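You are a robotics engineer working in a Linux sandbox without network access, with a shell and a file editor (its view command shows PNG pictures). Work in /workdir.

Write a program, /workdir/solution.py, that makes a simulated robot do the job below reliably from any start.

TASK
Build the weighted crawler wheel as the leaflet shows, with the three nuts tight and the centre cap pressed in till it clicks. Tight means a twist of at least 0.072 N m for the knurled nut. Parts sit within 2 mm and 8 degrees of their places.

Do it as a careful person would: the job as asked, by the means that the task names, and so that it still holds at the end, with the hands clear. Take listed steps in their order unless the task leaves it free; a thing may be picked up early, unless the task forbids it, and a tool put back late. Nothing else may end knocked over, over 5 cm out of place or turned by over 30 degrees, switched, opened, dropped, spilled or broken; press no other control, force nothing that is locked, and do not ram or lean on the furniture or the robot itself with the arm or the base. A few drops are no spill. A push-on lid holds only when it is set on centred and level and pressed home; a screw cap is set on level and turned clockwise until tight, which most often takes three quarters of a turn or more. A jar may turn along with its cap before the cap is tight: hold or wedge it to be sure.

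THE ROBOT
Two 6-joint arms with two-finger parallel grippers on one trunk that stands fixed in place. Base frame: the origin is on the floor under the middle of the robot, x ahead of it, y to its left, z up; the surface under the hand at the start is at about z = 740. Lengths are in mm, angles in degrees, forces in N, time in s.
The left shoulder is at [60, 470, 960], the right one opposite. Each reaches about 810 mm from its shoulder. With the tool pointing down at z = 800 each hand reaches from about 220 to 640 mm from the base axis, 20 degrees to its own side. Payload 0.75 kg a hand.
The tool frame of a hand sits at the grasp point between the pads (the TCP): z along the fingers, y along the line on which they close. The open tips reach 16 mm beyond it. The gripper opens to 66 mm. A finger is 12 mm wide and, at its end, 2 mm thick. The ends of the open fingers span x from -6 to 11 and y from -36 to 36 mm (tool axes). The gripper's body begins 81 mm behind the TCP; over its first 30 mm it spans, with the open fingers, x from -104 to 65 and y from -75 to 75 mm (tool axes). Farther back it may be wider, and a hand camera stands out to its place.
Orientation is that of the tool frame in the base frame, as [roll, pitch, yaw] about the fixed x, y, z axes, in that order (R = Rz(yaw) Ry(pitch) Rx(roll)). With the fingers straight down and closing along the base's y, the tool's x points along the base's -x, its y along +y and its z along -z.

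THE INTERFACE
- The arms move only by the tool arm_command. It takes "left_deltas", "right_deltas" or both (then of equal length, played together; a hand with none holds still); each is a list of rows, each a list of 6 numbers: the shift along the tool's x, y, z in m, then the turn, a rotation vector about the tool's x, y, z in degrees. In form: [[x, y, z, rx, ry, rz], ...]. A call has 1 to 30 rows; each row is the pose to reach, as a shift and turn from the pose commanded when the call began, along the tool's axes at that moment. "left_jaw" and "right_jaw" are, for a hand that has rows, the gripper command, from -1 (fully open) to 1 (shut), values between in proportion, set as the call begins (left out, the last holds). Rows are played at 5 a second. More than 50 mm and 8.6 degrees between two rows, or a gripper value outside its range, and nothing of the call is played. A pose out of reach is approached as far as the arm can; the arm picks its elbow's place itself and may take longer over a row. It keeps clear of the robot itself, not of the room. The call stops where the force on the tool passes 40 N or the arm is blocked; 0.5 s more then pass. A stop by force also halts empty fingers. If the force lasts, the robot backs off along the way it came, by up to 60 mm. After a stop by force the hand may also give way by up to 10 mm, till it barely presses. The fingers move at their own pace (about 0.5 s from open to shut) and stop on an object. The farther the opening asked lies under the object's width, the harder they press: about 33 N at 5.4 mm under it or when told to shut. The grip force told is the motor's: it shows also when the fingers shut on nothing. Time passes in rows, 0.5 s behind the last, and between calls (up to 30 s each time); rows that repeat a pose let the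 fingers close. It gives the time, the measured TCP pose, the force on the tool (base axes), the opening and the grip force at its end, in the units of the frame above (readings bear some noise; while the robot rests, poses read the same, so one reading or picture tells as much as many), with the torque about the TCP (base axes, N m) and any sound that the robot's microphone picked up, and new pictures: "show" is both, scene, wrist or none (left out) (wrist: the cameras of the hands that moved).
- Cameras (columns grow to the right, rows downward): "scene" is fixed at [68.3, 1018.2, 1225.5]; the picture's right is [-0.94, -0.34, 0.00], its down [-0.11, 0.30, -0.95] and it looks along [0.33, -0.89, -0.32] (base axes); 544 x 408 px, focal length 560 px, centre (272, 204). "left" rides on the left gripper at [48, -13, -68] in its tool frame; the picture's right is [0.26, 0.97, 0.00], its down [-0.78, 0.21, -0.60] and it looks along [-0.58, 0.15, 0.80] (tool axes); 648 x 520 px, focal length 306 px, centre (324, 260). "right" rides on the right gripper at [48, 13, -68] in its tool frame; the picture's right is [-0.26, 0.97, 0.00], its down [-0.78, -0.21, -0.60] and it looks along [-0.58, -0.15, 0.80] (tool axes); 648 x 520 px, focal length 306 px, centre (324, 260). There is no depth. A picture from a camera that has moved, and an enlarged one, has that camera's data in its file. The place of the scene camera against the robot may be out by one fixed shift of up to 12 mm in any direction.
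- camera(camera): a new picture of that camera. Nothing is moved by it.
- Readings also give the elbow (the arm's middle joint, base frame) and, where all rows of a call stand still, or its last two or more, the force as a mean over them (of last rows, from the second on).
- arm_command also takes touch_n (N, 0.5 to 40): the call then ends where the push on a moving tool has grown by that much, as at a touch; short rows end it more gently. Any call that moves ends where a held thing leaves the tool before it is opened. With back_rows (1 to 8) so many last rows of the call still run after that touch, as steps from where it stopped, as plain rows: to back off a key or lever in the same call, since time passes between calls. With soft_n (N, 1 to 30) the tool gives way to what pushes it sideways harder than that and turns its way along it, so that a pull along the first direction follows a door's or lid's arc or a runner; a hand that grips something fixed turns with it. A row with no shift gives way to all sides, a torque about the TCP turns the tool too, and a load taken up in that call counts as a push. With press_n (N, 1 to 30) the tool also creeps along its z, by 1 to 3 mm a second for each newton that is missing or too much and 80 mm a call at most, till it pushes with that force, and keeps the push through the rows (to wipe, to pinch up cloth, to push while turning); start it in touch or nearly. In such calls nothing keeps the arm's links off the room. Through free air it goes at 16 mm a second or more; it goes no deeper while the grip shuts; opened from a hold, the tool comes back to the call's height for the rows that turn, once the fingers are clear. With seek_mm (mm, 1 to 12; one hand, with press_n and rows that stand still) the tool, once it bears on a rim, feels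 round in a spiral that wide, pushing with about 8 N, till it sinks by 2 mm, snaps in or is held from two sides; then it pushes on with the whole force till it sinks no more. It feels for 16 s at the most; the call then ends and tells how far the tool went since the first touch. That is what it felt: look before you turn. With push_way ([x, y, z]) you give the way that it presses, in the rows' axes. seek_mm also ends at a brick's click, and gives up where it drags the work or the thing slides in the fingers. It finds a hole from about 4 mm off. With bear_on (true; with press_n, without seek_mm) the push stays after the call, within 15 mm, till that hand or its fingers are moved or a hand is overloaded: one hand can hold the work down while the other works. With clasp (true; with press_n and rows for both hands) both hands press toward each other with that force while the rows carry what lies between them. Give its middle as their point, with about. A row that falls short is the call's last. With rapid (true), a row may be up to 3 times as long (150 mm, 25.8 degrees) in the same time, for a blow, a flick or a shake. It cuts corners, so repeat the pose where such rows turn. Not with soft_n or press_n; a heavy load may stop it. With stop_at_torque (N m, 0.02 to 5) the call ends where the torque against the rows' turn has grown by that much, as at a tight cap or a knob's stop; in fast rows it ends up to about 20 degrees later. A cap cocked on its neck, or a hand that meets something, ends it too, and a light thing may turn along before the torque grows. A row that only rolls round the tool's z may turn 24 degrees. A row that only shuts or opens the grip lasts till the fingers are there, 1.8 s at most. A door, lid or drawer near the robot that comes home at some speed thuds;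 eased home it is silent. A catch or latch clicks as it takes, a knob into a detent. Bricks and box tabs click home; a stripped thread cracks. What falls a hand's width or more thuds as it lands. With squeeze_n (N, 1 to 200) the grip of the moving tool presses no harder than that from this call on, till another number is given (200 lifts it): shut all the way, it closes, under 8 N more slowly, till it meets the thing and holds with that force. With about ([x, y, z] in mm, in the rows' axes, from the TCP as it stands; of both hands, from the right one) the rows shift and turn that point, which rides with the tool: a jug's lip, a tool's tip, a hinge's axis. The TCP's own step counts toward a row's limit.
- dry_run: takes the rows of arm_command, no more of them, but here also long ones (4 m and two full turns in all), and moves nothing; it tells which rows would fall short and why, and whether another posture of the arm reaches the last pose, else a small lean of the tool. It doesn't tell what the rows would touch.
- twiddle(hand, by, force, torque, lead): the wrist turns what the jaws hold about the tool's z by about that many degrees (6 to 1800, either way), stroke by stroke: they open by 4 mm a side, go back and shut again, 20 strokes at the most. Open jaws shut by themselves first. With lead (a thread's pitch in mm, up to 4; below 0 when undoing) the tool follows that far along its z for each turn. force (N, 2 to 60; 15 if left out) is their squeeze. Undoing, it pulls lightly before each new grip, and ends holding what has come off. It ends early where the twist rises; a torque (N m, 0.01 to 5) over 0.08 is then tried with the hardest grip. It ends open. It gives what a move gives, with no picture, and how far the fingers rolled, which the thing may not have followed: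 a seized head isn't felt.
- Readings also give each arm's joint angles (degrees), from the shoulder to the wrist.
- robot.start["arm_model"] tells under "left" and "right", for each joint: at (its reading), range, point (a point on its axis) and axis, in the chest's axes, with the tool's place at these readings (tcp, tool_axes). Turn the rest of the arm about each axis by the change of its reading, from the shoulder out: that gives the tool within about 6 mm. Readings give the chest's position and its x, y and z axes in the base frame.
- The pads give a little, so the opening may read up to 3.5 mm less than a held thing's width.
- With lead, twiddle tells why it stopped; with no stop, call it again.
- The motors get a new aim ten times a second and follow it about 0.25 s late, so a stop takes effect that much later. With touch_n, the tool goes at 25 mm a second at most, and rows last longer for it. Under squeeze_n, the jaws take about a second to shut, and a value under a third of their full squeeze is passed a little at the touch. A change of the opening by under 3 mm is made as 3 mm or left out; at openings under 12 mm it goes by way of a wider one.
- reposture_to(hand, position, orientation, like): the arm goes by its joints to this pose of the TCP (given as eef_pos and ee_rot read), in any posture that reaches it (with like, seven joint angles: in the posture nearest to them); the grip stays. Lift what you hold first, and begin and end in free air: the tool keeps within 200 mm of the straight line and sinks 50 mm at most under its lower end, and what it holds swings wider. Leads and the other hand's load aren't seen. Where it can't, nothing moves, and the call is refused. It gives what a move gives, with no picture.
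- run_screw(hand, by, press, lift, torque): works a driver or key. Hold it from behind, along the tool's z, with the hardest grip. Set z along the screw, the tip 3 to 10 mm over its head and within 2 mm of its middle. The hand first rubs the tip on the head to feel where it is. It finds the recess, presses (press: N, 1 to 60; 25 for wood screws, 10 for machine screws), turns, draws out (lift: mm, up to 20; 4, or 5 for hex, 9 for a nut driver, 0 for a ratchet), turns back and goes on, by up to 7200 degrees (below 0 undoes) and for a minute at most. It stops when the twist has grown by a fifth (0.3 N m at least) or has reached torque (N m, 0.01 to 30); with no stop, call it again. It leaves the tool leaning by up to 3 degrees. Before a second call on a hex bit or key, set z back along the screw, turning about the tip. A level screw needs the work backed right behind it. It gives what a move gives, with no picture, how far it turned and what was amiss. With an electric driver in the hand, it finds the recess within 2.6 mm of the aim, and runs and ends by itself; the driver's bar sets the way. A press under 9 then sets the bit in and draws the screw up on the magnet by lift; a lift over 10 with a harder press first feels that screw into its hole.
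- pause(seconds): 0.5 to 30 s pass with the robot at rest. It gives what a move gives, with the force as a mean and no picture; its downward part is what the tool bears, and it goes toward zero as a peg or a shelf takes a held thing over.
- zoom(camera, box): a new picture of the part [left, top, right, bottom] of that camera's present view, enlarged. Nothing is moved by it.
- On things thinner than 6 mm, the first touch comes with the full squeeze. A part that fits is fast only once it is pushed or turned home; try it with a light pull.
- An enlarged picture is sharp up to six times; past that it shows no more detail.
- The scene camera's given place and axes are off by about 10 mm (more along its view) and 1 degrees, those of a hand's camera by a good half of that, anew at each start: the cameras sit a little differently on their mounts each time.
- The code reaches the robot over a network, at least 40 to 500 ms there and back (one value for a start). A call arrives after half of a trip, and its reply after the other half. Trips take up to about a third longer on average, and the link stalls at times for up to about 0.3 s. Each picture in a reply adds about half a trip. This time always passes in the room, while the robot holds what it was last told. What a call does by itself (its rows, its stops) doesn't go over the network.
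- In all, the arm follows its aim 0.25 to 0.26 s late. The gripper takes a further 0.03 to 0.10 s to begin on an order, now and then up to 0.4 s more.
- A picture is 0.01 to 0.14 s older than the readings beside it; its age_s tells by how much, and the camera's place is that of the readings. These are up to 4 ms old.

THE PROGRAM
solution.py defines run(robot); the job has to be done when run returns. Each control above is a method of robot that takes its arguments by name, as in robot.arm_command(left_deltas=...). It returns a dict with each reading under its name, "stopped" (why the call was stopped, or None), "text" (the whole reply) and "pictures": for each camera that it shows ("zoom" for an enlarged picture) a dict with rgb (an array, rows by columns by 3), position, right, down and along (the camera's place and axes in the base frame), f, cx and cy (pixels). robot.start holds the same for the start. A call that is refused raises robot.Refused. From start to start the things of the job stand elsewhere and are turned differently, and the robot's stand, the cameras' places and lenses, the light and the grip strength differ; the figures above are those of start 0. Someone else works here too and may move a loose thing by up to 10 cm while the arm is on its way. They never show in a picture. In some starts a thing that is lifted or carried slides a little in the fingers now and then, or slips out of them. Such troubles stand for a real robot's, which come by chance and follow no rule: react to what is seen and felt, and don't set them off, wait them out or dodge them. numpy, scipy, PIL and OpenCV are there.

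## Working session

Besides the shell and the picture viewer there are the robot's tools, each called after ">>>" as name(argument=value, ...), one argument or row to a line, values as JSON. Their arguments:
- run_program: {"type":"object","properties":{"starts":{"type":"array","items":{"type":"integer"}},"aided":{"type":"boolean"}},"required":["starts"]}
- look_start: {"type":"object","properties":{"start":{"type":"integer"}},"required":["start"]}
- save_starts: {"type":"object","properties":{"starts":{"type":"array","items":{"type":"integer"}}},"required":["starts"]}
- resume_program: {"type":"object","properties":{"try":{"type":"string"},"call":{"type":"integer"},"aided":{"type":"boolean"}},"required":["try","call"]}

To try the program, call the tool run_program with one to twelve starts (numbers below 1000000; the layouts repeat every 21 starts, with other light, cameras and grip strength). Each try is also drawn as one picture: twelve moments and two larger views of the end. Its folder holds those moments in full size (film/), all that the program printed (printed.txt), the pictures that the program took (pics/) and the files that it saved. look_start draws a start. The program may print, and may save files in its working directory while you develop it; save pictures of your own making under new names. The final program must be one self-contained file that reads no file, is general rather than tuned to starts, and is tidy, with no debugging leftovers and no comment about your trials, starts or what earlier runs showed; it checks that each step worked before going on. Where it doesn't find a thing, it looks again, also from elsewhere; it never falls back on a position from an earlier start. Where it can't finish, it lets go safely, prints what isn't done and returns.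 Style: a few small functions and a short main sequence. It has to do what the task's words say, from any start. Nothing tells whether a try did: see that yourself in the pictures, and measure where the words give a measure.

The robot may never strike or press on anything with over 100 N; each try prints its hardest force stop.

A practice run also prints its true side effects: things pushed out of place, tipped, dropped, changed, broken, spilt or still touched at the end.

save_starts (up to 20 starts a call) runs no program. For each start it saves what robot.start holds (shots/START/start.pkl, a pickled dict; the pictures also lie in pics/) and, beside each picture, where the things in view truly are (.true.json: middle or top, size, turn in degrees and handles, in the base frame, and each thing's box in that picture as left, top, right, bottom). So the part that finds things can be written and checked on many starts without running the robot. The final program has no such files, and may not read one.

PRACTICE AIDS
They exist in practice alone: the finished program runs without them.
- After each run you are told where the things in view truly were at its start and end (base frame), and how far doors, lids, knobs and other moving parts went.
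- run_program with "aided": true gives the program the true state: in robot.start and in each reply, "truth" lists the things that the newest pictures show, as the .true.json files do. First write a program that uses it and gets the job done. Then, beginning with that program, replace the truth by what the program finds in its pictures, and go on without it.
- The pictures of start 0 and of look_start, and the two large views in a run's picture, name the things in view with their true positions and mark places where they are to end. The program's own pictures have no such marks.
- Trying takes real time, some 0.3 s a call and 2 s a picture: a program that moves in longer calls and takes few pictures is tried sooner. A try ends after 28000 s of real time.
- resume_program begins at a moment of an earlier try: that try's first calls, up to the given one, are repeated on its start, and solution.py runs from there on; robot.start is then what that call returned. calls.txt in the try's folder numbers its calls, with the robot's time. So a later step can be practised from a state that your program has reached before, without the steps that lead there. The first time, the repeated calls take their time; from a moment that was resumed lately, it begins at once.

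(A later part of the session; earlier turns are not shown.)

```bash
cd /workdir && cat src/a_core.py src/b_shapes.py
```

```text
"""Builds the weighted crawler wheel with two soft arms and their hand cameras.

Lengths are in mm and angles in degrees. A pose is a 4 x 4 matrix; most helpers also take stacks of them.
"""
from contextlib import suppress
from itertools import product

import cv2
import numpy as np
from numpy.linalg import inv, norm
from scipy.optimize import least_squares
from scipy.spatial import ConvexHull
from scipy.spatial.transform import Rotation

TABLE = 740.0
BOARD = 747.0
CRUISE = 803.0
STAND = (200, 835.0)
BACK, LEAFLET_SLOPE = 620, 1.15


class Trouble(Exception):
    """A step did not work out."""


# ---------------------------------------------------------------- geometry

def shift(v):
    v = np.asarray(v, float)
    T = np.tile(np.eye(4), v.shape[:-1] + (1, 1))
    T[..., :3, 3] = v
    return T


def up(height):
    return shift(np.multiply.outer(height, (0, 0, 1)))


def turn(v):
    """The pose of a rotation vector."""
    v = np.asarray(v, float)
    T = shift(0 * v)
    T[..., :3, :3] = Rotation.from_rotvec(v.reshape(-1, 3), degrees=True).as_matrix().reshape(v.shape + (3,))
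    return T


def rx(angle):
    return turn(np.multiply.outer(angle, (1, 0, 0)))


def ry(angle):
    return turn(np.multiply.outer(angle, (0, 1, 0)))


def rz(angle):
    return turn(np.multiply.outer(angle, (0, 0, 1)))


def rotvec(T):
    return Rotation.from_matrix(T[..., :3, :3]).as_rotvec(degrees=True)


def origin(T):
    return T[..., :3, 3]


def carry(T, points):
    return np.asarray(points, float) @ np.swapaxes(T[..., :3, :3], -1, -2) + origin(T)[..., None, :]


def nudge(step, about):
    """A shift by step[:3] and a turn by step[3:] round the point `about`."""
    return shift(about + step[..., :3]) @ turn(step[..., 3:]) @ shift(-about)


def heading(v):
    return np.degrees(np.arctan2(v[..., 1], v[..., 0]))


def lean(T):
    """The angle between the pose's z axis and the vertical."""
    return np.degrees(np.arccos(np.clip(T[..., 2, 2], -1, 1)))


def polar(radius, angle, z=0.0):
    a = np.radians(angle)
    return np.stack(np.broadcast_arrays(radius * np.cos(a), radius * np.sin(a), z), -1)


def grid(*axes):
    """Every combination of the values, as one array for each axis."""
    return np.array(list(product(*axes)), float).T


# ---------------------------------------------------------------- the arms

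SHOULDER = {'left': np.array([60., 470, 960]), 'right': np.array([60., -470, 960])}
UPPER_ARM, FOREARM, HAND = (59.55, 0, 300), 300, 199.7
LOWEST = np.array([-170, -60, 37, -140, 12, -168])
HIGHEST = np.array([170, 66.5, 160, 140, 120, 168])
STIFFNESS = np.array([250, 265, 250, 140, 150, 20])  # N m a radian


def forward(side, q):
    a = np.moveaxis(q, -1, 0)
    return (shift(SHOULDER[side]) @ rz(a[0]) @ ry(a[1]) @ shift(UPPER_ARM) @ ry(a[2]) @ up(FOREARM)
            @ rz(a[3]) @ ry(a[4]) @ rz(a[5]) @ up(HAND))


def inverse(side, T):
    """The joint angles for a tool pose; out of reach, the elbow comes out straight."""
    wrist = origin(T) - HAND * T[..., :3, 2] - SHOULDER[side]
    out, high, upper = norm(wrist[..., :2], axis=-1), wrist[..., 2], norm(UPPER_ARM)
    span = np.hypot(out, high)
    rise = np.arctan2(out, high) - np.arccos(np.clip((upper**2 + span**2 - FOREARM**2) / (2 * upper * span), -1, 1))
    fore = np.degrees(np.arctan2(out - upper * np.sin(rise), high - upper * np.cos(rise)))
    shoulder = np.degrees(rise - np.arctan2(UPPER_ARM[0], UPPER_ARM[2]))
    W = ry(-fore) @ rz(-heading(wrist)) @ T
    return np.stack([heading(wrist), shoulder, fore - shoulder, heading(W[..., :2, 2]), lean(W),
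                     heading(W[..., 2, :2] * (-1, 1))], -1)


def slack(q):
    """How far the joints keep from their limits, and the wrist from the robot's body; bad below zero."""
    upper, fore = np.radians(q[..., 1]), np.radians(q[..., 1] + q[..., 2])
    out = UPPER_ARM[0] * np.cos(upper) + UPPER_ARM[2] * np.sin(upper) + FOREARM * np.sin(fore)
    return np.minimum(np.minimum(q - LOWEST, HIGHEST - q).min(-1), (out - 250) / 4)


def sag(q):
    """How far gravity pulls each joint past its command."""
    a = np.radians(np.moveaxis(q, -1, 0))
    sin, cos = np.sin(a), np.cos(a)
    fore_sin, fore_cos = np.sin(a[1] + a[2]), np.cos(a[1] + a[2])
    tool = fore_sin * cos[4] + fore_cos * cos[3] * sin[4]
    return np.stack([0 * tool, .88 * (sin[1] + .2 * cos[1]) + .53 * fore_sin + .21 * tool, .56 * fore_sin,
                     -.41 * fore_sin * sin[3] * sin[4],
                     .37 * (fore_sin * cos[3] * cos[4] + fore_cos * sin[4]), 0 * tool], -1)


def friction(q):
    """How far each joint trails its command when it moves."""
    return (.03, .14, .18, .14, .2, .13) + abs(sag(q)) * (0, .6, .45, 0, .3, 0)


def pointing(side, point, tilt=0.0, sway=0.0, spin=0.0):
    """The tool at a point, pointing down but for a tilt away from the shoulder and a sway sideways."""
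    point = np.asarray(point, float)
    return shift(point) @ rz(heading(point - SHOULDER[side])) @ ry(180 - np.asarray(tilt)) @ rx(sway) @ rz(spin)


def camera_pose(picture):
    T = shift(picture['position'])
    u, _, v = np.linalg.svd(np.array([picture['right'], picture['down'], picture['along']]).T)
    T[:3, :3] = u @ v
    return T


class Arm:
    """One arm: its readings, its last command, and what the cameras have taught about its errors."""

    def __init__(self, robot, side):
        self.robot, self.side = robot, side
        self.error, self.wood = np.zeros(12), np.zeros(3)
        self.note(robot.start)
        self.aim = self.q
        self.told_mount = self.mount = inv(forward(side, self.q)) @ camera_pose(robot.start['pictures'][side])
        self.load, self.parked, self.unsure, self.pair = None, True, True, [self]

    def note(self, reply):
        T = shift(reply[self.side + '_eef_pos'])
        T[:3, :3] = Rotation.from_euler('xyz', reply[self.side + '_ee_rot'], degrees=True).as_matrix()
        self.q, self.opening = inverse(self.side, T), reply[self.side + '_opening']
        return reply

    def true(self, q, error=None):
        """Where the tool really is at these joint readings."""
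        error = self.error if error is None else error
        return forward(self.side, q + error[:6] + error[6:] * sag(q))

    def joints(self, T):
        """The joint readings at which the tool really is at T."""
        q = inverse(self.side, T) - self.error[:6]
        return q - self.error[6:] * sag(q)

    @property
    def pose(self):
        return self.true(self.q)

    def call(self, control, aim, **options):
        """Move by one of the robot's controls. A stop sets the commands of both arms to about where they are."""
        try:
            reply = control(**options)
        except self.robot.Refused as refusal:
            raise Trouble(f'a move of the {self.side} arm was refused ({refusal})') from refusal
        self.aim = aim
        for arm in self.pair:
            arm.note(reply)
            if reply['stopped']:
                arm.aim, arm.unsure = arm.q - sag(arm.q) / 2, True
        return reply

    def posture(self, q):
        """Go by the joints to q, which also makes the command known again."""
        T = forward(self.side, q - sag(q))
        angles = Rotation.from_matrix(T[:3, :3]).as_euler('xyz', degrees=True)
        self.unsure = bool(self.call(self.robot.reposture_to, q - sag(q), hand=self.side, position=origin(T).tolist(),
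                                     orientation=angles.tolist())['stopped'])

    def play(self, aims, opening=None, **options):
        """Send joint commands as rows; gives the last reply."""
        if opening is not None:
            options[self.side + '_jaw'] = float(np.clip(1 - opening / 33, -1, 1))
        for first in range(0, len(aims), 30):
            batch = np.array(aims[first:first + 30])
            steps = inv(forward(self.side, self.aim)) @ forward(self.side, batch)
            options[self.side + '_deltas'] = np.c_[origin(steps) / 1000, rotvec(steps)].tolist()
            reply = self.call(self.robot.arm_command, batch[-1], **options)
            if reply['stopped'] and 'torque' not in reply['stopped'] or 'out of reach' in reply['text']:
                self.unsure = True
                raise Trouble(f"the {self.side} arm was stopped ({reply['stopped'] or 'out of reach'})")
        return reply

    def between(self, a, b):
        """Rows from one joint command to another, none of them too long."""
        step = inv(forward(self.side, a)) @ forward(self.side, b)
        if norm(origin(step)) < 46 and norm(rotvec(step)) < 7.5:
            return [b]
        return self.between(a, (a + b) / 2) + self.between((a + b) / 2, b)

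    def follow(self, way, rest=True, **options):
        """Run through joint readings, leading each joint by its sag and friction; `rest` drops the lead at the end."""
        way = np.vstack([self.q, way])
        aims = list(way[1:] - sag(way[1:]) + friction(way[1:]) * np.clip(np.diff(way, axis=0) / .03, -1, 1))
        aims = [self.aim] + aims + [aims[-1]] * 2 + [way[-1] - sag(way[-1])] * rest
        return self.play([row for a, b in zip(aims, aims[1:]) for row in self.between(a, b)], **options)

    def line(self, *poses, speed=12.0, **options):
        """Go straight from one true pose to the next, by `speed` mm a row."""
        way = [self.pose]
        for T in poses:
            here = way[-1]
            step = np.r_[origin(T) - origin(here), rotvec(T @ inv(here))]
            count = 1 + int(max(norm(step[:3]) / speed, norm(step[3:]) / 6))
            way += list(nudge(np.linspace(0, step, count + 1)[1:], origin(here)) @ here)
        return self.follow(self.joints(np.array(way[1:])), **options)

    def jaws(self, opening, rows=3, **options):
        return self.play([self.aim] * rows, opening, **options)

    def bear(self, force, wait=0, **options):
        """After `wait` rows, push straight down with the fingertips: each joint's spring bends by its share of the load."""
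        tips = forward(self.side, self.q + np.vstack([np.zeros(6), .01 * np.eye(6)])) @ shift(TIP)
        torque = force * np.degrees(tips[0, 2, 3] - tips[1:, 2, 3]) / 10
        aim = self.q - sag(self.q) + np.degrees(torque / STIFFNESS) + friction(self.q) * np.clip(torque / .3, -1, 1)
        return self.play([self.aim] * wait + [*np.linspace(self.aim, aim, 4 + int(force / 2))[1:], aim], **options)

    def roll(self, to):
        """Turn the last joint alone."""
        angles = np.linspace(0, to - self.aim[5], 2 + int(abs(to - self.aim[5]) / 23.5))[1:]
        rows = {self.side + '_deltas': [[0, 0, 0, 0, 0, angle] for angle in angles]}
        self.call(self.robot.arm_command, np.r_[self.aim[:5], to], **rows)

    def wind(self, by, step=8.3, **options):
        """Turn about the middle of the pads, which the waist and the wrist keep in place; tells whether it was stopped."""
        def moved(aims):
            return origin((forward(self.side, aims) - forward(self.side, self.aim)) @ shift(TIP))[:, :2]

        aims = self.aim + np.outer(np.arange(step, by, step), np.eye(6)[5])
        aims[:, (0, 4)] -= moved(aims) @ inv(moved(self.aim + np.eye(6)[[0, 4]]))
        return bool(self.play(aims, **options)['stopped'])


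# ---------------------------------------------------------------- the shapes of the parts and the hand

def arc(radius, z, centre=(0, 0, 0), start=0, stop=360):
    """Points on a level arc and their tangents."""
    count = int(4 + (10 + 2.2 * radius) * (stop - start) / 360)
    a = start + (stop - start) * (np.arange(count) + .5) / count
    return np.c_[polar(radius, a, z) + centre, polar(1, a + 90)]


def segment(a, b, count=None):
    a, b = np.array(a, float), np.array(b, float)
    count = count or int(3 + norm(b - a) / 1.8)
    return np.c_[np.linspace(a, b, count + 2)[1:-1], np.tile((b - a) / norm(b - a), (count, 1))]


def hexagon(flats, z):
    return [segment(polar(flats / 3**.5, a, z), polar(flats / 3**.5, a + 60, z)) for a in range(0, 360, 60)]


def tube(radius, bottom, top, bore=0.0, at=(0, 0, 0)):
    return np.array([at[0], at[1], bore, radius, bottom, top])


def behind_tube(points, eye, solid, margin):
    """Which points a tube, grown by the margin, hides from the eye."""
    bore, radius, bottom, top = solid[2:] + margin * np.array([-1, 1, -1, 1])
    ray, off = eye - points, points[:, :2] - solid[:2]
    ends = np.sort(np.clip((np.array([[bottom], [top]]) - points[:, 2]) / (ray[:, 2] + 1e-9), 0, 1), 0)
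    nearest = np.clip(-(off * ray[:, :2]).sum(1) / (ray[:, :2]**2).sum(1), *ends)
    away = [norm(off + t[:, None] * ray[:, :2], axis=1) for t in (nearest, *ends)]
    return (ends[1] > ends[0]) & (away[0] < radius) & (np.maximum(away[1], away[2]) > bore)


class Shape:
    """Edges to look for, tubes whose outlines count as edges too, and cores that only hide things."""

    def __init__(self, edges, tubes=(), cores=()):
        self.fixed, self.tubes, self.cores = np.vstack(edges), list(tubes), list(tubes) + list(cores)
        self.radius = norm(self.fixed[:, :2], axis=1).max()
        self.height = self.fixed[:, 2].max()
        self.middle = np.array([0, 0, self.height / 2])
        self.pieces = [np.vstack([arc(r, z, (x, y, 0))[::3, :3] for z in ends]) for x, y, _, r, *ends in self.cores]
        self.skin = np.vstack(self.pieces or [0])

    def hides(self, points, eye, margin):
        hidden = np.zeros(len(points), bool)
        for solid in self.cores:
            hidden |= behind_tube(points, eye, solid, margin)
        return hidden

    def edges(self, eye):
        """The points and tangents that an eye, given in the shape's own frame, can see."""
        found = [self.fixed]
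        for x, y, _, radius, bottom, top in self.tubes:
            toward = eye[:2] - (x, y)
            half = np.degrees(np.arccos(min(1, radius / norm(toward))))
            found += [segment(polar(radius, a, bottom) + (x, y, 0), polar(radius, a, top) + (x, y, 0))
                      for a in heading(toward) + np.array([half, -half]) if half > 35]
        found = np.vstack(found)
        return found[~self.hides(found[:, :3], eye, -.06)]


STUDS = polar(23, np.arange(0, 360, 120))
BORES = polar(17.5, np.arange(30, 390, 60))
DECK, FACE_TOP, TYRE_TOP, RING_TOP, STUD_TIP = 25.8, 39.8, 42.8, 45.6, 51.0
STUD_TUBES = [t for s in STUDS for t in (tube(1.8, DECK, 42, at=s), tube(2, 43, 49, at=s))]
STUD_TIPS = [arc(1.1, STUD_TIP, s) for s in STUDS]

BARREL = Shape([arc(27.27, DECK), *hexagon(12.85, DECK), *[arc(6, DECK, b) for b in BORES], *STUD_TIPS],
               STUD_TUBES, [tube(27.27, 0, DECK)])
HUB = Shape([*hexagon(12, .4), *hexagon(12, 25.4), *hexagon(11.5, 0), *hexagon(11.5, 25.8), arc(2.15, 0), arc(2.15, 25.8),
             *[segment(polar(6.93, a, 0), polar(6.93, a, 25.8), 10) for a in range(0, 360, 60)]],
            [], [tube(6.05, .4, 25.4), tube(5.8, 0, 25.8)])
SLUG = Shape([arc(5.5, .8), arc(5.5, 30.2), arc(4.7, 31), arc(4.7, 0)], [tube(5.5, .8, 30.2)], [tube(4.7, 0, 31)])
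WINDOWS = [edge for a in range(0, 360, 60) for edge in (
    arc(19, 14, start=a + 9, stop=a + 51), segment(polar(9, a + 19.5, 14), polar(19, a + 9, 14)),
    segment(polar(9, a + 40.5, 14), polar(19, a + 51, 14)))]
FACE = Shape([arc(27.3, 14), arc(27.3, 0), arc(4.9, 14), *[arc(2.5, 14, s) for s in STUDS], *WINDOWS], [tube(27.3, 0, 14)])
TYRE = Shape([arc(28.4, 38), arc(28.4, 1.5), arc(60.8, 32.7), arc(60.2, 4.6)], [],
             [tube(60.2, 4.6, 32.7, 28.7), tube(50, 1.5, 38, 28.4)])
RING = Shape([*[arc(r, z) for r in (30.9, 18.7) for z in (0, 5.8)], *[arc(2.55, 5.8, s) for s in STUDS]],
             [tube(30.9, 0, 5.8, 18.7)])
NUT = Shape([arc(5.9, 2), arc(5.9, 11), arc(5.3, 0), arc(3, 0), arc(2.2, 11)], [tube(6.5, 2, 11)], [tube(5.3, 0, 2)])
CAP = Shape([arc(7.9, 6), arc(7.9, 20), arc(5.95, 22), arc(4.45, .9), arc(3.5, 0), arc(4.45, 6)],
            [tube(7.9, 6, 20), tube(4.45, .9, 6)], [tube(5.95, 20, 22), tube(3.5, 0, .9)])


def crown(shape, T):
    """The upper edges of a shape at the pose T."""
    top = shape.fixed[shape.fixed[:, 2] > shape.height - 5.5]
    return np.c_[carry(T, top[:, :3]), top[:, 3:] @ T[:3, :3].T]


FACED = Shape([crown(FACE, up(DECK)), *STUD_TIPS], STUD_TUBES)
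RINGED = Shape([crown(RING, up(FACE_TOP)), FACED.fixed], STUD_TUBES)

TIP = np.array([3.75, 0, 16.2])
FINGER = np.array([[(8.66, 0, 16.2), (8.66, 1.87, 16.2), (-1.16, 1.87, 16.2), (-1.16, 0, 16.2)],
                   [(15.8, 3.55, -20), (15.8, 17.95, -20), (-14.23, 17.95, -20), (-14.23, 3.55, -20)],
                   [(21, 4, -37), (21, 28, -37), (-21, 28, -37), (-21, 4, -37)],
                   [(20, 4, -52), (20, 33, -52), (-25, 33, -52), (-25, 4, -52)],
                   [(8, 4, -81), (8, 33, -81), (-25, 33, -81), (-25, 4, -81)]])
FINGER_FACES = [ConvexHull(FINGER[k:k + 2].reshape(-1, 3)).equations for k in range(4)]


def behind_fingers(points, eye, opening, margin):
    """Which points the fingers hide from the eye; all in the tool's frame."""
    hidden = np.zeros(len(points), bool)
    for sign, faces in product((1, -1), FINGER_FACES):
        a, b = (((p * (1, sign, 1) - (0, opening / 2, 0)) @ faces[:, :3].T + faces[:, 3] - margin) for p in (points, eye))
        t = a / (a - b + 1e-9)
        enter, leave = np.where(a > 0, np.where(b > 0, 2, t), 0).max(1), np.where((a <= 0) & (b > 0), t, 1).min(1)
        hidden |= enter < leave
    return hidden


def off_fingers(points, opening):
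    """About how far the nearest of some points, in the tool's frame, keeps from the fingers."""
    points = np.where((0, 1, 0), abs(points) - opening / 2, points)
    return np.min([(points @ faces[:, :3].T + faces[:, 3]).max(-1) for faces in FINGER_FACES], (0, -1))


def finger_outline(opening, eye):
    """The edges of the two fingertips that stand out against the background."""
    edges = []
    for sign in (1, -1):
        tip, root = (FINGER[:2] + (0, opening / 2, 0)) * (1, sign, 1)
        edges.append(segment(tip[1], root[1]))
        if sign * eye[1] < opening / 2 - 3:
            edges += [segment(tip[0], tip[3]), segment(tip[3], root[3])]
    return Shape(edges)


def block(xs, ys, zs):
    return grid(xs, ys, zs).T


FINGER_SKIN = np.array([[np.interp(-z, -FINGER[:, 0, 2], FINGER[:, k, axis]) for axis in range(3)]
                        for z in (16.2, 13, 9, 4, -2, -10, -20, -37, -52, -81) for k in range(4)]).reshape(-1, 4, 3)
FINGER_SKIN = np.concatenate([FINGER_SKIN, (FINGER_SKIN[:, :2] + FINGER_SKIN[:, :1:-1]) / 2], 1).reshape(-1, 3)
BODY_SKIN = np.vstack([block((-32, 3, 38), np.linspace(-78, 78, 9), (-81, -115)),
                       block((38, 52, 65), (-28, -14, 0, 14, 28), (-61, -85)),
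                       block((-55, -72, -89, -106), (-34, -17, 0, 17, 34), (-103, -130)),
                       block((-35, 0, 35), (-35, 0, 35), (-150, -200))])


def hand_skin(opening):
    """Points all over the hand, in the tool's frame."""
    finger = FINGER_SKIN + (0, opening / 2, 0)
    return np.vstack([finger, finger * (1, -1, 1), BODY_SKIN])
```

```bash
cd /workdir && cat src/c_vision.py src/d_cell.py
```

```text
# ---------------------------------------------------------------- measuring in pictures

FREE = np.array([20., 20, 20, 30, 30, 30])
RESTING = np.array([20., 20, 6, 30, 30, 30])
UPRIGHT = np.array([20., 20, 2, .7, .7, 30])


class View:
    """What a hand camera sees, or would see, at some joint readings."""

    def __init__(self, arm, q, rgb=None, f=306, cx=324, cy=260):
        self.rgb, self.f, self.centre = rgb, f, np.array([cx, cy]) - .5
        self.arm, self.q, self.opening, self.tool = arm, q, arm.opening, arm.true(q)
        self.camera = self.tool @ arm.mount
        self.load = arm.load and (arm.load.shape, arm.load.grip)

    def project(self, points):
        local = carry(inv(self.camera), points)
        return local[..., :2] / np.maximum(local[..., 2:], 1e-3) * self.f + self.centre

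    def plane(self, corner, pitch):
        """The homography to the picture from a level grid with its first point at the corner."""
        lens = np.c_[self.f * np.eye(3, 2), (*self.centre, 1)]
        return lens @ (inv(self.camera) @ shift(corner))[:3, (0, 1, 3)] * (pitch, pitch, 1)

    def hides(self, points, margin=.6):
        """Which points lie outside the picture, behind a finger or behind what the fingers hold."""
        hidden = (abs(self.project(points) - (323.5, 259.5)) > (320, 256)).any(1)
        points, eye = carry(inv(self.tool), points), origin(self.arm.mount)
        if self.opening is not None:
            hidden |= behind_fingers(points, eye, self.opening, margin)
        if self.load:
            shape, grip = self.load
            hidden |= shape.hides(carry(inv(grip), points), carry(inv(grip), [eye])[0], margin)
        return hidden

    def outline(self, shape, T):
        """The visible edge points of a shape: in space, in the picture, and their normals there."""
        edges = shape.edges(origin(inv(T) @ self.camera))
        points = carry(T, edges[:, :3])
        seen = ~self.hides(points)
        points, at = points[seen], self.project(points[seen])
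        along = self.project(points + .01 * edges[seen, 3:] @ T[:3, :3].T) - at
        return points, at, along[:, ::-1] * (1, -1) / (norm(along, axis=1, keepdims=True) + 1e-12)

    def nearest_edges(self, at, normal, span):
        """The offset along each normal to the best edge nearby, and how clear that edge is (0 to 1)."""
        steps = np.arange(-span - 1.5, span + 1.6, .5)
        spots = at[:, None] + steps[:, None] * normal[:, None]
        along = normal[:, None, ::-1] * (1, -1)
        image = self.rgb.astype(np.float32)
        profile = np.mean([cv2.remap(image, np.float32(spots + k * along), None, cv2.INTER_LINEAR,
                                     borderMode=cv2.BORDER_REPLICATE) for k in np.linspace(-2.4, 2.4, 5)], 0)
        profile = cv2.GaussianBlur(profile, (7, 1), 1.4)
        slope = norm(profile[:, 2:] - profile[:, :-2], axis=2)
        peak = (slope[:, 1:-1] >= slope[:, :-2]) & (slope[:, 1:-1] > slope[:, 2:])
        contrast = peak * slope[:, 1:-1] / (profile[:, 2:-2].mean(2) + 25)
        best = np.argmax(np.sqrt(contrast) * np.exp(-.5 * (steps[2:-2] / span)**2), 1)
        rows = np.arange(len(at))
        a, b, c = (slope[rows, best + k] for k in range(3))
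        offset = steps[best + 2] + np.clip(.25 * (a - c) / np.minimum(a - 2 * b + c, -1e-6), -.5, .5)
        return offset, np.clip((contrast[rows, best] - .02) / .05, 0, 1)


def refine(sights, T, doubt=FREE, spans=(10, 7, 5, 3, 2, 2), prior=None):
    """Fit the pose T to the edges in the (view, shape) pairs; `doubt` is how far it may be from the prior.

    Gives the pose and the share of the edge points that found a clear edge."""
    prior, middle = T if prior is None else prior, sights[0][1].middle[None]
    for span in spans:
        centre, slopes, offsets, weights = carry(T, middle)[0], [], [], []
        for view, shape in sights:
            points, at, normal = view.outline(shape, T)
            if len(points) < 8:
                return T, 0.0
            offset, weight = view.nearest_edges(at, normal, span)
            nudged = carry(nudge(.01 * np.eye(6), centre), points)
            slopes.append(((view.project(nudged) - at) * normal).sum(2).T / .01)
            offsets.append(offset)
            weights.append(weight)
        J, offset, weight = np.vstack(slopes), np.concatenate(offsets), np.concatenate(weights)
        gone = np.r_[centre - carry(prior, middle)[0], rotvec(T @ inv(prior))]
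        step, scale = np.zeros(6), max(.6, span / 4)
        for _ in range(5):
            w = weight / (1 + ((J @ step - offset) / scale)**2) * 30 / (len(offset) * scale**2)
            step = np.linalg.solve(J.T * w @ J + np.diag(doubt**-2.), J.T * w @ offset - gone / doubt**2)
        T = nudge(step, centre) @ T
    return T, float(np.mean(weight * np.exp(-.5 * ((J @ step - offset) / 1.2)**2)))


def candidates(view, shape, poses, reach):
    """Slide each pose on the level by up to `reach` mm to where its edges match the picture best; best first."""
    centre = carry(poses[0], shape.fixed[:, :3]).mean(0)
    per_mm = view.f / norm(centre - origin(view.camera))
    size = np.hypot(shape.radius, shape.height / 2) + 3
    fine = min(per_mm * 1.5, 12 / size**.55)
    half, wide = int(1.3 * size * fine) + 4, int((1.3 * size + reach) * fine) + 4
    plane = view.plane(centre - (wide / fine, wide / fine, 0), 1 / fine)
    image = cv2.GaussianBlur(np.log(view.rgb.astype(np.float32) + 20), (0, 0), max(.5, .5 * per_mm / fine))
    image = cv2.warpPerspective(image, plane, (2 * wide + 1,) * 2, flags=cv2.INTER_LINEAR | cv2.WARP_INVERSE_MAP,
                                borderMode=cv2.BORDER_REPLICATE)
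    gx, gy = cv2.Sobel(image, -1, 1, 0) / 8, cv2.Sobel(image, -1, 0, 1) / 8
    field = np.dstack([(gx * gx - gy * gy).sum(2), 2 * (gx * gy).sum(2)])
    field = cv2.GaussianBlur(field / ((gx * gx + gy * gy).sum(2)[..., None] + .05**2), (0, 0), .7)
    found = []
    for T in poses:
        _, at, normal = view.outline(shape, T)
        if len(at) >= 8:
            spots, ahead = cv2.perspectiveTransform(np.array([at, at + normal[:, ::-1] * (1, -1)]), inv(plane))
            u, v = np.clip(np.round(spots).astype(int) + half - wide, 0, 2 * half).T
            template = np.zeros((2 * half + 1, 2 * half + 1, 2), np.float32)
            np.add.at(template, (v, u), polar(-1, 2 * heading(ahead - spots))[:, :2] / (len(u) + 10))
            _, score, _, where = cv2.minMaxLoc(cv2.matchTemplate(field, template, cv2.TM_CCORR))
            found.append((score, shift((*np.add(where, half - wide) / fine, 0)) @ T))
    return [T for _, T in sorted(found, key=lambda pair: -pair[0])] or [poses[0]]


def snap(arm, point=None, width=None):
    """A picture from the hand; with a point, enlarged so that it spans about `width` mm there."""
    if point is None:
        picture = arm.robot.camera(camera=arm.side)['pictures'][arm.side]
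    else:
        local = carry(inv(arm.pose @ arm.mount), [point])[0]
        half = np.array([324, 260]) * np.clip(306 * width / local[2] / 520, 1 / 5, 1)
        at = np.clip(local[:2] / local[2] * 306 + (324, 260), half, (648, 520) - half)
        picture = arm.robot.zoom(camera=arm.side, box=np.r_[at - half, at + half].tolist())['pictures']['zoom']
    q = inverse(arm.side, camera_pose(picture) @ inv(arm.told_mount))
    return View(arm, q, *(picture[key] for key in ('rgb', 'f', 'cx', 'cy')))


def locate(view, shape, poses, reach, doubt=FREE):
    """The best fit of a shape near the given poses, and its score."""
    fits = [refine([(view, shape)], T, doubt) for T in candidates(view, shape, poses, reach)[:4]]
    return max(fits, key=lambda fit: fit[1])


def find_mount(arm):
    """Learn where the camera really sits on the hand, from the fingers at three openings."""
    views, fits = {}, []
    for opening in (15, 40, 66):
        arm.jaws(opening)
        views[arm.opening] = view = snap(arm, origin(arm.pose @ up(5)), 110)
        view.camera, view.opening = arm.told_mount, None
    for start in grid((-5, 5), (-5, 5), (-6, 6)).T:
        sights = [(view, finger_outline(opening, origin(arm.told_mount) - start)) for opening, view in views.items()]
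        fits.append(refine(sights, shift(start), np.array([9, 9, 9, .4, .4, .4]), (45, 30, 20, 12, 6, 3, 2), np.eye(4)))
    fingers, score = max(fits, key=lambda fit: fit[1])
    arm.mount = inv(fingers) @ arm.told_mount
    return score


# ---------------------------------------------------------------- the kinds of parts and the bench

ALL_ROUND = np.arange(0, 360, 15)


class Kind:
    """A kind of part: how it looks, how it may be held, and where it goes on the barrel.

    `area` bounds the patch of its colour in a picture of the bench. `width` is what the fingers span and `hold` the
    place on the part that they aim at. `repeat` is the turn after which it looks the same (0 if round). It meets the
    wheel at the height `entry`, is led in by `depth` and ends at `rest`. `shows` is how the wheel looks from then on."""

    def __init__(self, name, shape, colour, area, width, hold, yaws=ALL_ROUND, repeat=0, reversible=False, slant=0,
                 pad=TIP[0], places=((0, 0, 0),), entry=0.0, depth=0, rest=0.0, shows=None):
        self.name, self.shape, self.colour, self.area, self.width = name, shape, colour, area, width
        self.repeat, self.reversible, self.small = repeat, reversible, bool(shape.radius < 10)
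        self.places, self.shows = np.array(places, float), shows
        self.entry, self.depth, self.rest = entry, depth, rest
        yaw, pitch, bite = grid(yaws, range(-180, 180, 5) if self.small else range(-50, 51, 5), (1.5, 3, 4.5))
        self.grips = (rz(yaw) @ shift((0, *hold)) @ ry(180 - pitch) @ up(bite - TIP[2])
                      @ shift(np.outer(np.where(pitch == 0, pad, TIP[0]), (-1, 0, 0))))
        self.direct = abs(pitch) <= slant
        stands = carry(self.grips, hand_skin(width))[..., 2].min(1) > .5
        self.costs = 100 * ~self.direct + 150 * ~stands + .2 * abs(pitch) - 8 * bite + 30 * (yaw % 60 > 0) * (repeat == 60)

    def turned_over(self, T):
        return T @ up(self.shape.height) @ rx(180)


BARRELS = Kind('barrel', BARREL, 'dark', (1700, 6500), 54.5, (0, 17), repeat=120, slant=50)
HUBS = Kind('hex hub', HUB, 'blue', (80, 800), 12.5, (0, 23), yaws=range(0, 360, 30), repeat=60, reversible=True,
            entry=DECK, depth=7, rest=4)
SLUGS = Kind('brass slug', SLUG, 'brass', (60, 900), 11, (0, 27), reversible=True, places=BORES,
             entry=DECK, depth=10, rest=3.5)
FACES = Kind('spoked face', FACE, 'grey', (1200, 4500), 54.6, (0, 9.5), repeat=120,
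             entry=STUD_TIP, depth=20, rest=DECK, shows=FACED)
TYRES = Kind('tyre', TYRE, 'dark', (6500, 28000), 32, (44.4, 31), entry=38, depth=21, rest=1)
RINGS = Kind('bead ring', RING, 'red', (1100, 4500), 12.2, (24.8, 5.3), repeat=120, reversible=True,
             yaws=np.add.outer((0, 120, 240), (-60, -45, -30, -15, 0)).ravel(), entry=STUD_TIP, depth=8, rest=FACE_TOP, shows=RINGED)
NUTS = Kind('knurled nut', NUT, 'steel', (90, 600), 13, (0, 7.5), pad=0, places=STUDS, entry=STUD_TIP, rest=49.6)
CAPS = Kind('centre cap', CAP, 'red', (110, 800), 15.8, (0, 20), entry=FACE_TOP, rest=FACE_TOP - 6)
BY_SIZE = TYRES, RINGS, FACES, CAPS, HUBS, SLUGS, NUTS

CORNER, PITCH, CELLS = np.array([150, -660]), 2, (350, 660)


def cells(points):
    """The squares of the bench's map under these points."""
    return np.clip(np.round((points[..., :2] - CORNER) / PITCH), 0, np.subtract(CELLS, 1)).astype(np.int32)


def lookup(chart, points):
    return chart[tuple(np.moveaxis(cells(points), -1, 0))]


def grown(chart, margin):
    size = 2 * int(margin / PITCH) + 1
    return cv2.dilate(chart, cv2.getStructuringElement(cv2.MORPH_ELLIPSE, (size, size)))


def footprint(points):
    """The squares of the map within the outline of the points."""
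    return cv2.fillConvexPoly(np.zeros(CELLS, np.uint8), cv2.convexHull(cells(points)[:, ::-1].copy()), 1)


class Part:
    """A part where it was last seen; while it is held, `grip` is its pose in the tool's frame."""

    def __init__(self, kind, pose):
        self.kind, self.shape, self.pose, self.grip, self.score = kind, kind.shape, pose, None, 0.0

    @property
    def middle(self):
        return origin(self.pose @ shift(self.shape.middle))


class Cell:
    """All that is known: the arms, the bench's heights, the loose parts and the wheel as far as it is built."""

    def __init__(self, robot):
        self.arms = [Arm(robot, side) for side in SHOULDER]
        for arm in self.arms:
            arm.pair = self.arms
        self.ground = np.full(CELLS, TABLE, np.float32)
        self.ground[:(STAND[0] - CORNER[0]) // PITCH] = STAND[1]
        self.barrel, self.loose, self.fitted = None, [], []
        self.sightings, self.places, self.setbacks, self.missed = [], [], 0, LOOKOUTS.mean(0) + (70, -30, 0)

    def things(self, without=None):
        """The shapes and poses of the loose parts, the barrel and all that is on it."""
        things = [(part.shape, part.pose) for part in self.loose if part is not without]
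        if self.barrel not in (None, without):
            things += [(BARREL, self.barrel.pose)] + [(kind.shape, self.barrel.pose @ T) for kind, T in self.fitted]
        return things

    def guide(self, shape=None):
        """A shape in the barrel's frame, or else the wheel as it shows now, hidden where the fitted parts hide it."""
        nuts = [crown(NUT, T) for kind, T in self.fitted if kind is NUTS and not shape]
        shape = shape or [BARREL, *(kind.shows for kind, _ in self.fitted if kind.shows)][-1]
        cores = [core + np.r_[origin(T)[:2], 0, 0, T[2, 3], T[2, 3]] for kind, T in self.fitted for core in kind.shape.cores]
        return Shape([shape.fixed, *nuts], shape.tubes, shape.cores + cores)

    def lose(self, part):
        """Forget a part that is no longer where it was."""
        self.loose, self.missed = [other for other in self.loose if other is not part], part.middle

    def relief(self, without=None):
        """The heights of the bench with everything on it."""
        heights = self.ground.copy()
        for shape, T in self.things(without):
            for points in shape.pieces:
                heights = np.maximum(heights, footprint(carry(T, points)) * np.float32(carry(T, points)[:, 2].max()))
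        return heights


# ---------------------------------------------------------------- moving about and learning the arms' errors

def headroom(cell, arm, T):
    """How far the hand at T, with what it holds, is above the cruising height and the leaflet."""
    points = hand_skin(arm.opening)
    if arm.load:
        points = np.vstack([points, carry(arm.load.grip, arm.load.shape.skin)])
    points = carry(T, points)
    return (points[..., 2] - np.maximum(CRUISE, lookup(cell.ground, points) + 20)).min(-1)


def raised(cell, arm, T):
    return up(np.maximum(0, -headroom(cell, arm, T))) @ T


def rise(cell, arm, **options):
    if headroom(cell, arm, arm.pose) < -6:
        arm.line(raised(cell, arm, arm.pose), speed=15, **options)


def swing(cell, arm, T, **options):
    """Go over to T, or above it, at the cruising height or higher."""
    rise(cell, arm)
    if arm.unsure:
        arm.posture(np.clip(arm.q, LOWEST, HIGHEST))
    goal = arm.joints(raised(cell, arm, T))
    count = 1 + int((abs(goal - arm.q) / (4, 4, 6, 7, 7, 7)).max())
    way = arm.joints(raised(cell, arm, arm.true(np.linspace(arm.q, goal, count + 1)[1:])))
    arm.follow(np.clip(way, LOWEST - 3, HIGHEST + 2), **options)


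def stance(arm, bearing, reach, tilt=0, z=950):
    """A pose in front of the shoulder; the bearing counts toward the middle of the bench."""
    shoulder = SHOULDER[arm.side]
    return pointing(arm.side, shoulder * (1, 1, 0) + polar(reach, -np.sign(shoulder[1]) * bearing, z), tilt)


def park(cell, arm):
    if not arm.parked:
        swing(cell, arm, stance(arm, 14, 290))
    arm.parked = True


def travel(cell, arm, T, **options):
    """Swing over to T once the other arm is out of the way."""
    park(cell, cell.arms[arm is cell.arms[0]])
    arm.parked = False
    swing(cell, arm, T, **options)


def descend(arm, T):
    """Go down the last bit to T, and again if the readings show too much of a miss."""
    lead = np.zeros(3)
    for heights in ((8, 3, 0), (5, 5, 2, 0), (5, 5, 2, 0), (5, 5, 2, 0)):
        arm.line(*up(np.array(heights)) @ shift(lead) @ T)
        miss = origin(arm.pose @ shift(TIP)) - origin(T @ shift(TIP))
        dbg('      descend', miss)
        if norm(miss) < 1.7:
            return
        lead -= np.clip(miss, -3, 3) / 2


def viewpoints(cell, arm, point, distances, count):
    """Reachable poses that point the hand at a point, as unlike each other as may be."""
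    tilt, sway, spin, distance = grid(range(-10, 50, 10), (-25, -12, 0, 12, 25), range(-120, 121, 30), distances)
    poses = pointing(arm.side, point, tilt, sway, spin) @ up(-distance)
    slant = lean(poses @ ry(160))
    poses = poses[(slack(arm.joints(poses)) > 1) & (headroom(cell, arm, poses) > 0) & (slant < 42)]
    if not len(poses):
        return []
    spread = arm.joints(poses) * (3, 3, 1.5, 1, 1, .4)
    chosen = [np.argmin(norm(spread - spread.mean(0), axis=1))]
    while len(chosen) < count:
        chosen.append(np.argmax(norm(spread[:, None] - spread[chosen], axis=2).min(1)))
    return [poses[k] for k in chosen[:1] + sorted(chosen[1:], key=lambda k: spread[k, 5])]


def calibrate(cell):
    """Fit both arms' joint errors, and each place of the barrel, to all sightings of the barrel."""
    doubt = np.tile([2.] * 6 + [.7] * 6, 2)

    def misfit(x):
        out = [x[:24] / doubt]
        for arm, error in zip(cell.arms, x[:24].reshape(2, 12)):
            mine = [s[1:] for s in cell.sightings if s[0] == arm.side]
            if mine:
                place, q, seen = map(np.array, zip(*mine))
                at = x[24:].reshape(-1, 3)[place]
                deck = shift(at * (1, 1, 0)) @ up(TABLE + DECK) @ rz(at[:, 2])
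                expected = inv(arm.true(q, error) @ arm.mount) @ deck
                off, far = origin(expected) - origin(seen), norm(origin(seen), axis=1, keepdims=True)
                off -= .6 * origin(seen) * (off * origin(seen)).sum(1, keepdims=True) / far**2
                twist = (rotvec(inv(expected) @ seen) + 60) % 120 - 60
                out += [(off / (.002 * far)).ravel(), (twist / (.001 * far)).ravel()]
        return np.concatenate(out)

    x = least_squares(misfit, np.r_[cell.arms[0].error, cell.arms[1].error, np.ravel(cell.places)], loss='soft_l1',
                      f_scale=2, max_nfev=40).x
    cell.arms[0].error, cell.arms[1].error, cell.places = x[:12], x[12:24], list(x[24:].reshape(-1, 3))
    cell.barrel.pose = shift((*x[-3:-1], TABLE)) @ rz(x[-1])
    dbg('   rms', misfit(x)[24:].std(), cell.places[-1])


def study_barrel(cell, arm, distances, count):
    """Look at the barrel from several sides and learn the arm's errors from that."""
    good, deck = 0, origin(cell.barrel.pose @ up(DECK))
    for T in viewpoints(cell, arm, deck, distances, count):
        travel(cell, arm, shift(origin(cell.barrel.pose @ up(DECK)) - deck) @ T, opening=66)
        first = not any(s[0] == arm.side for s in cell.sightings)
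        for width, reach, turns in ((95, 25, [0]), (190, 60, range(0, 120, 8)), (300, 110, range(0, 120, 8)))[first:]:
            view = snap(arm, origin(cell.barrel.pose @ up(DECK)), width)
            seen, score = locate(view, cell.guide(), cell.barrel.pose @ rz(np.array(turns)), reach)
            dbg('barrel', arm.side, width, score, origin(seen), lean(seen))
            if score > .5:
                place = np.r_[origin(seen)[:2], heading(seen[:, 0])]
                if not cell.places or not first and norm(place - cell.places[-1]) > 20:
                    cell.places.append(place)
                cell.sightings.append((arm.side, len(cell.places) - 1, view.q, inv(view.camera) @ seen @ up(DECK)))
                calibrate(cell)
                good += 1
                break
    if good < 3:
        raise Trouble(f'the {arm.side} camera does not see the barrel well')
```

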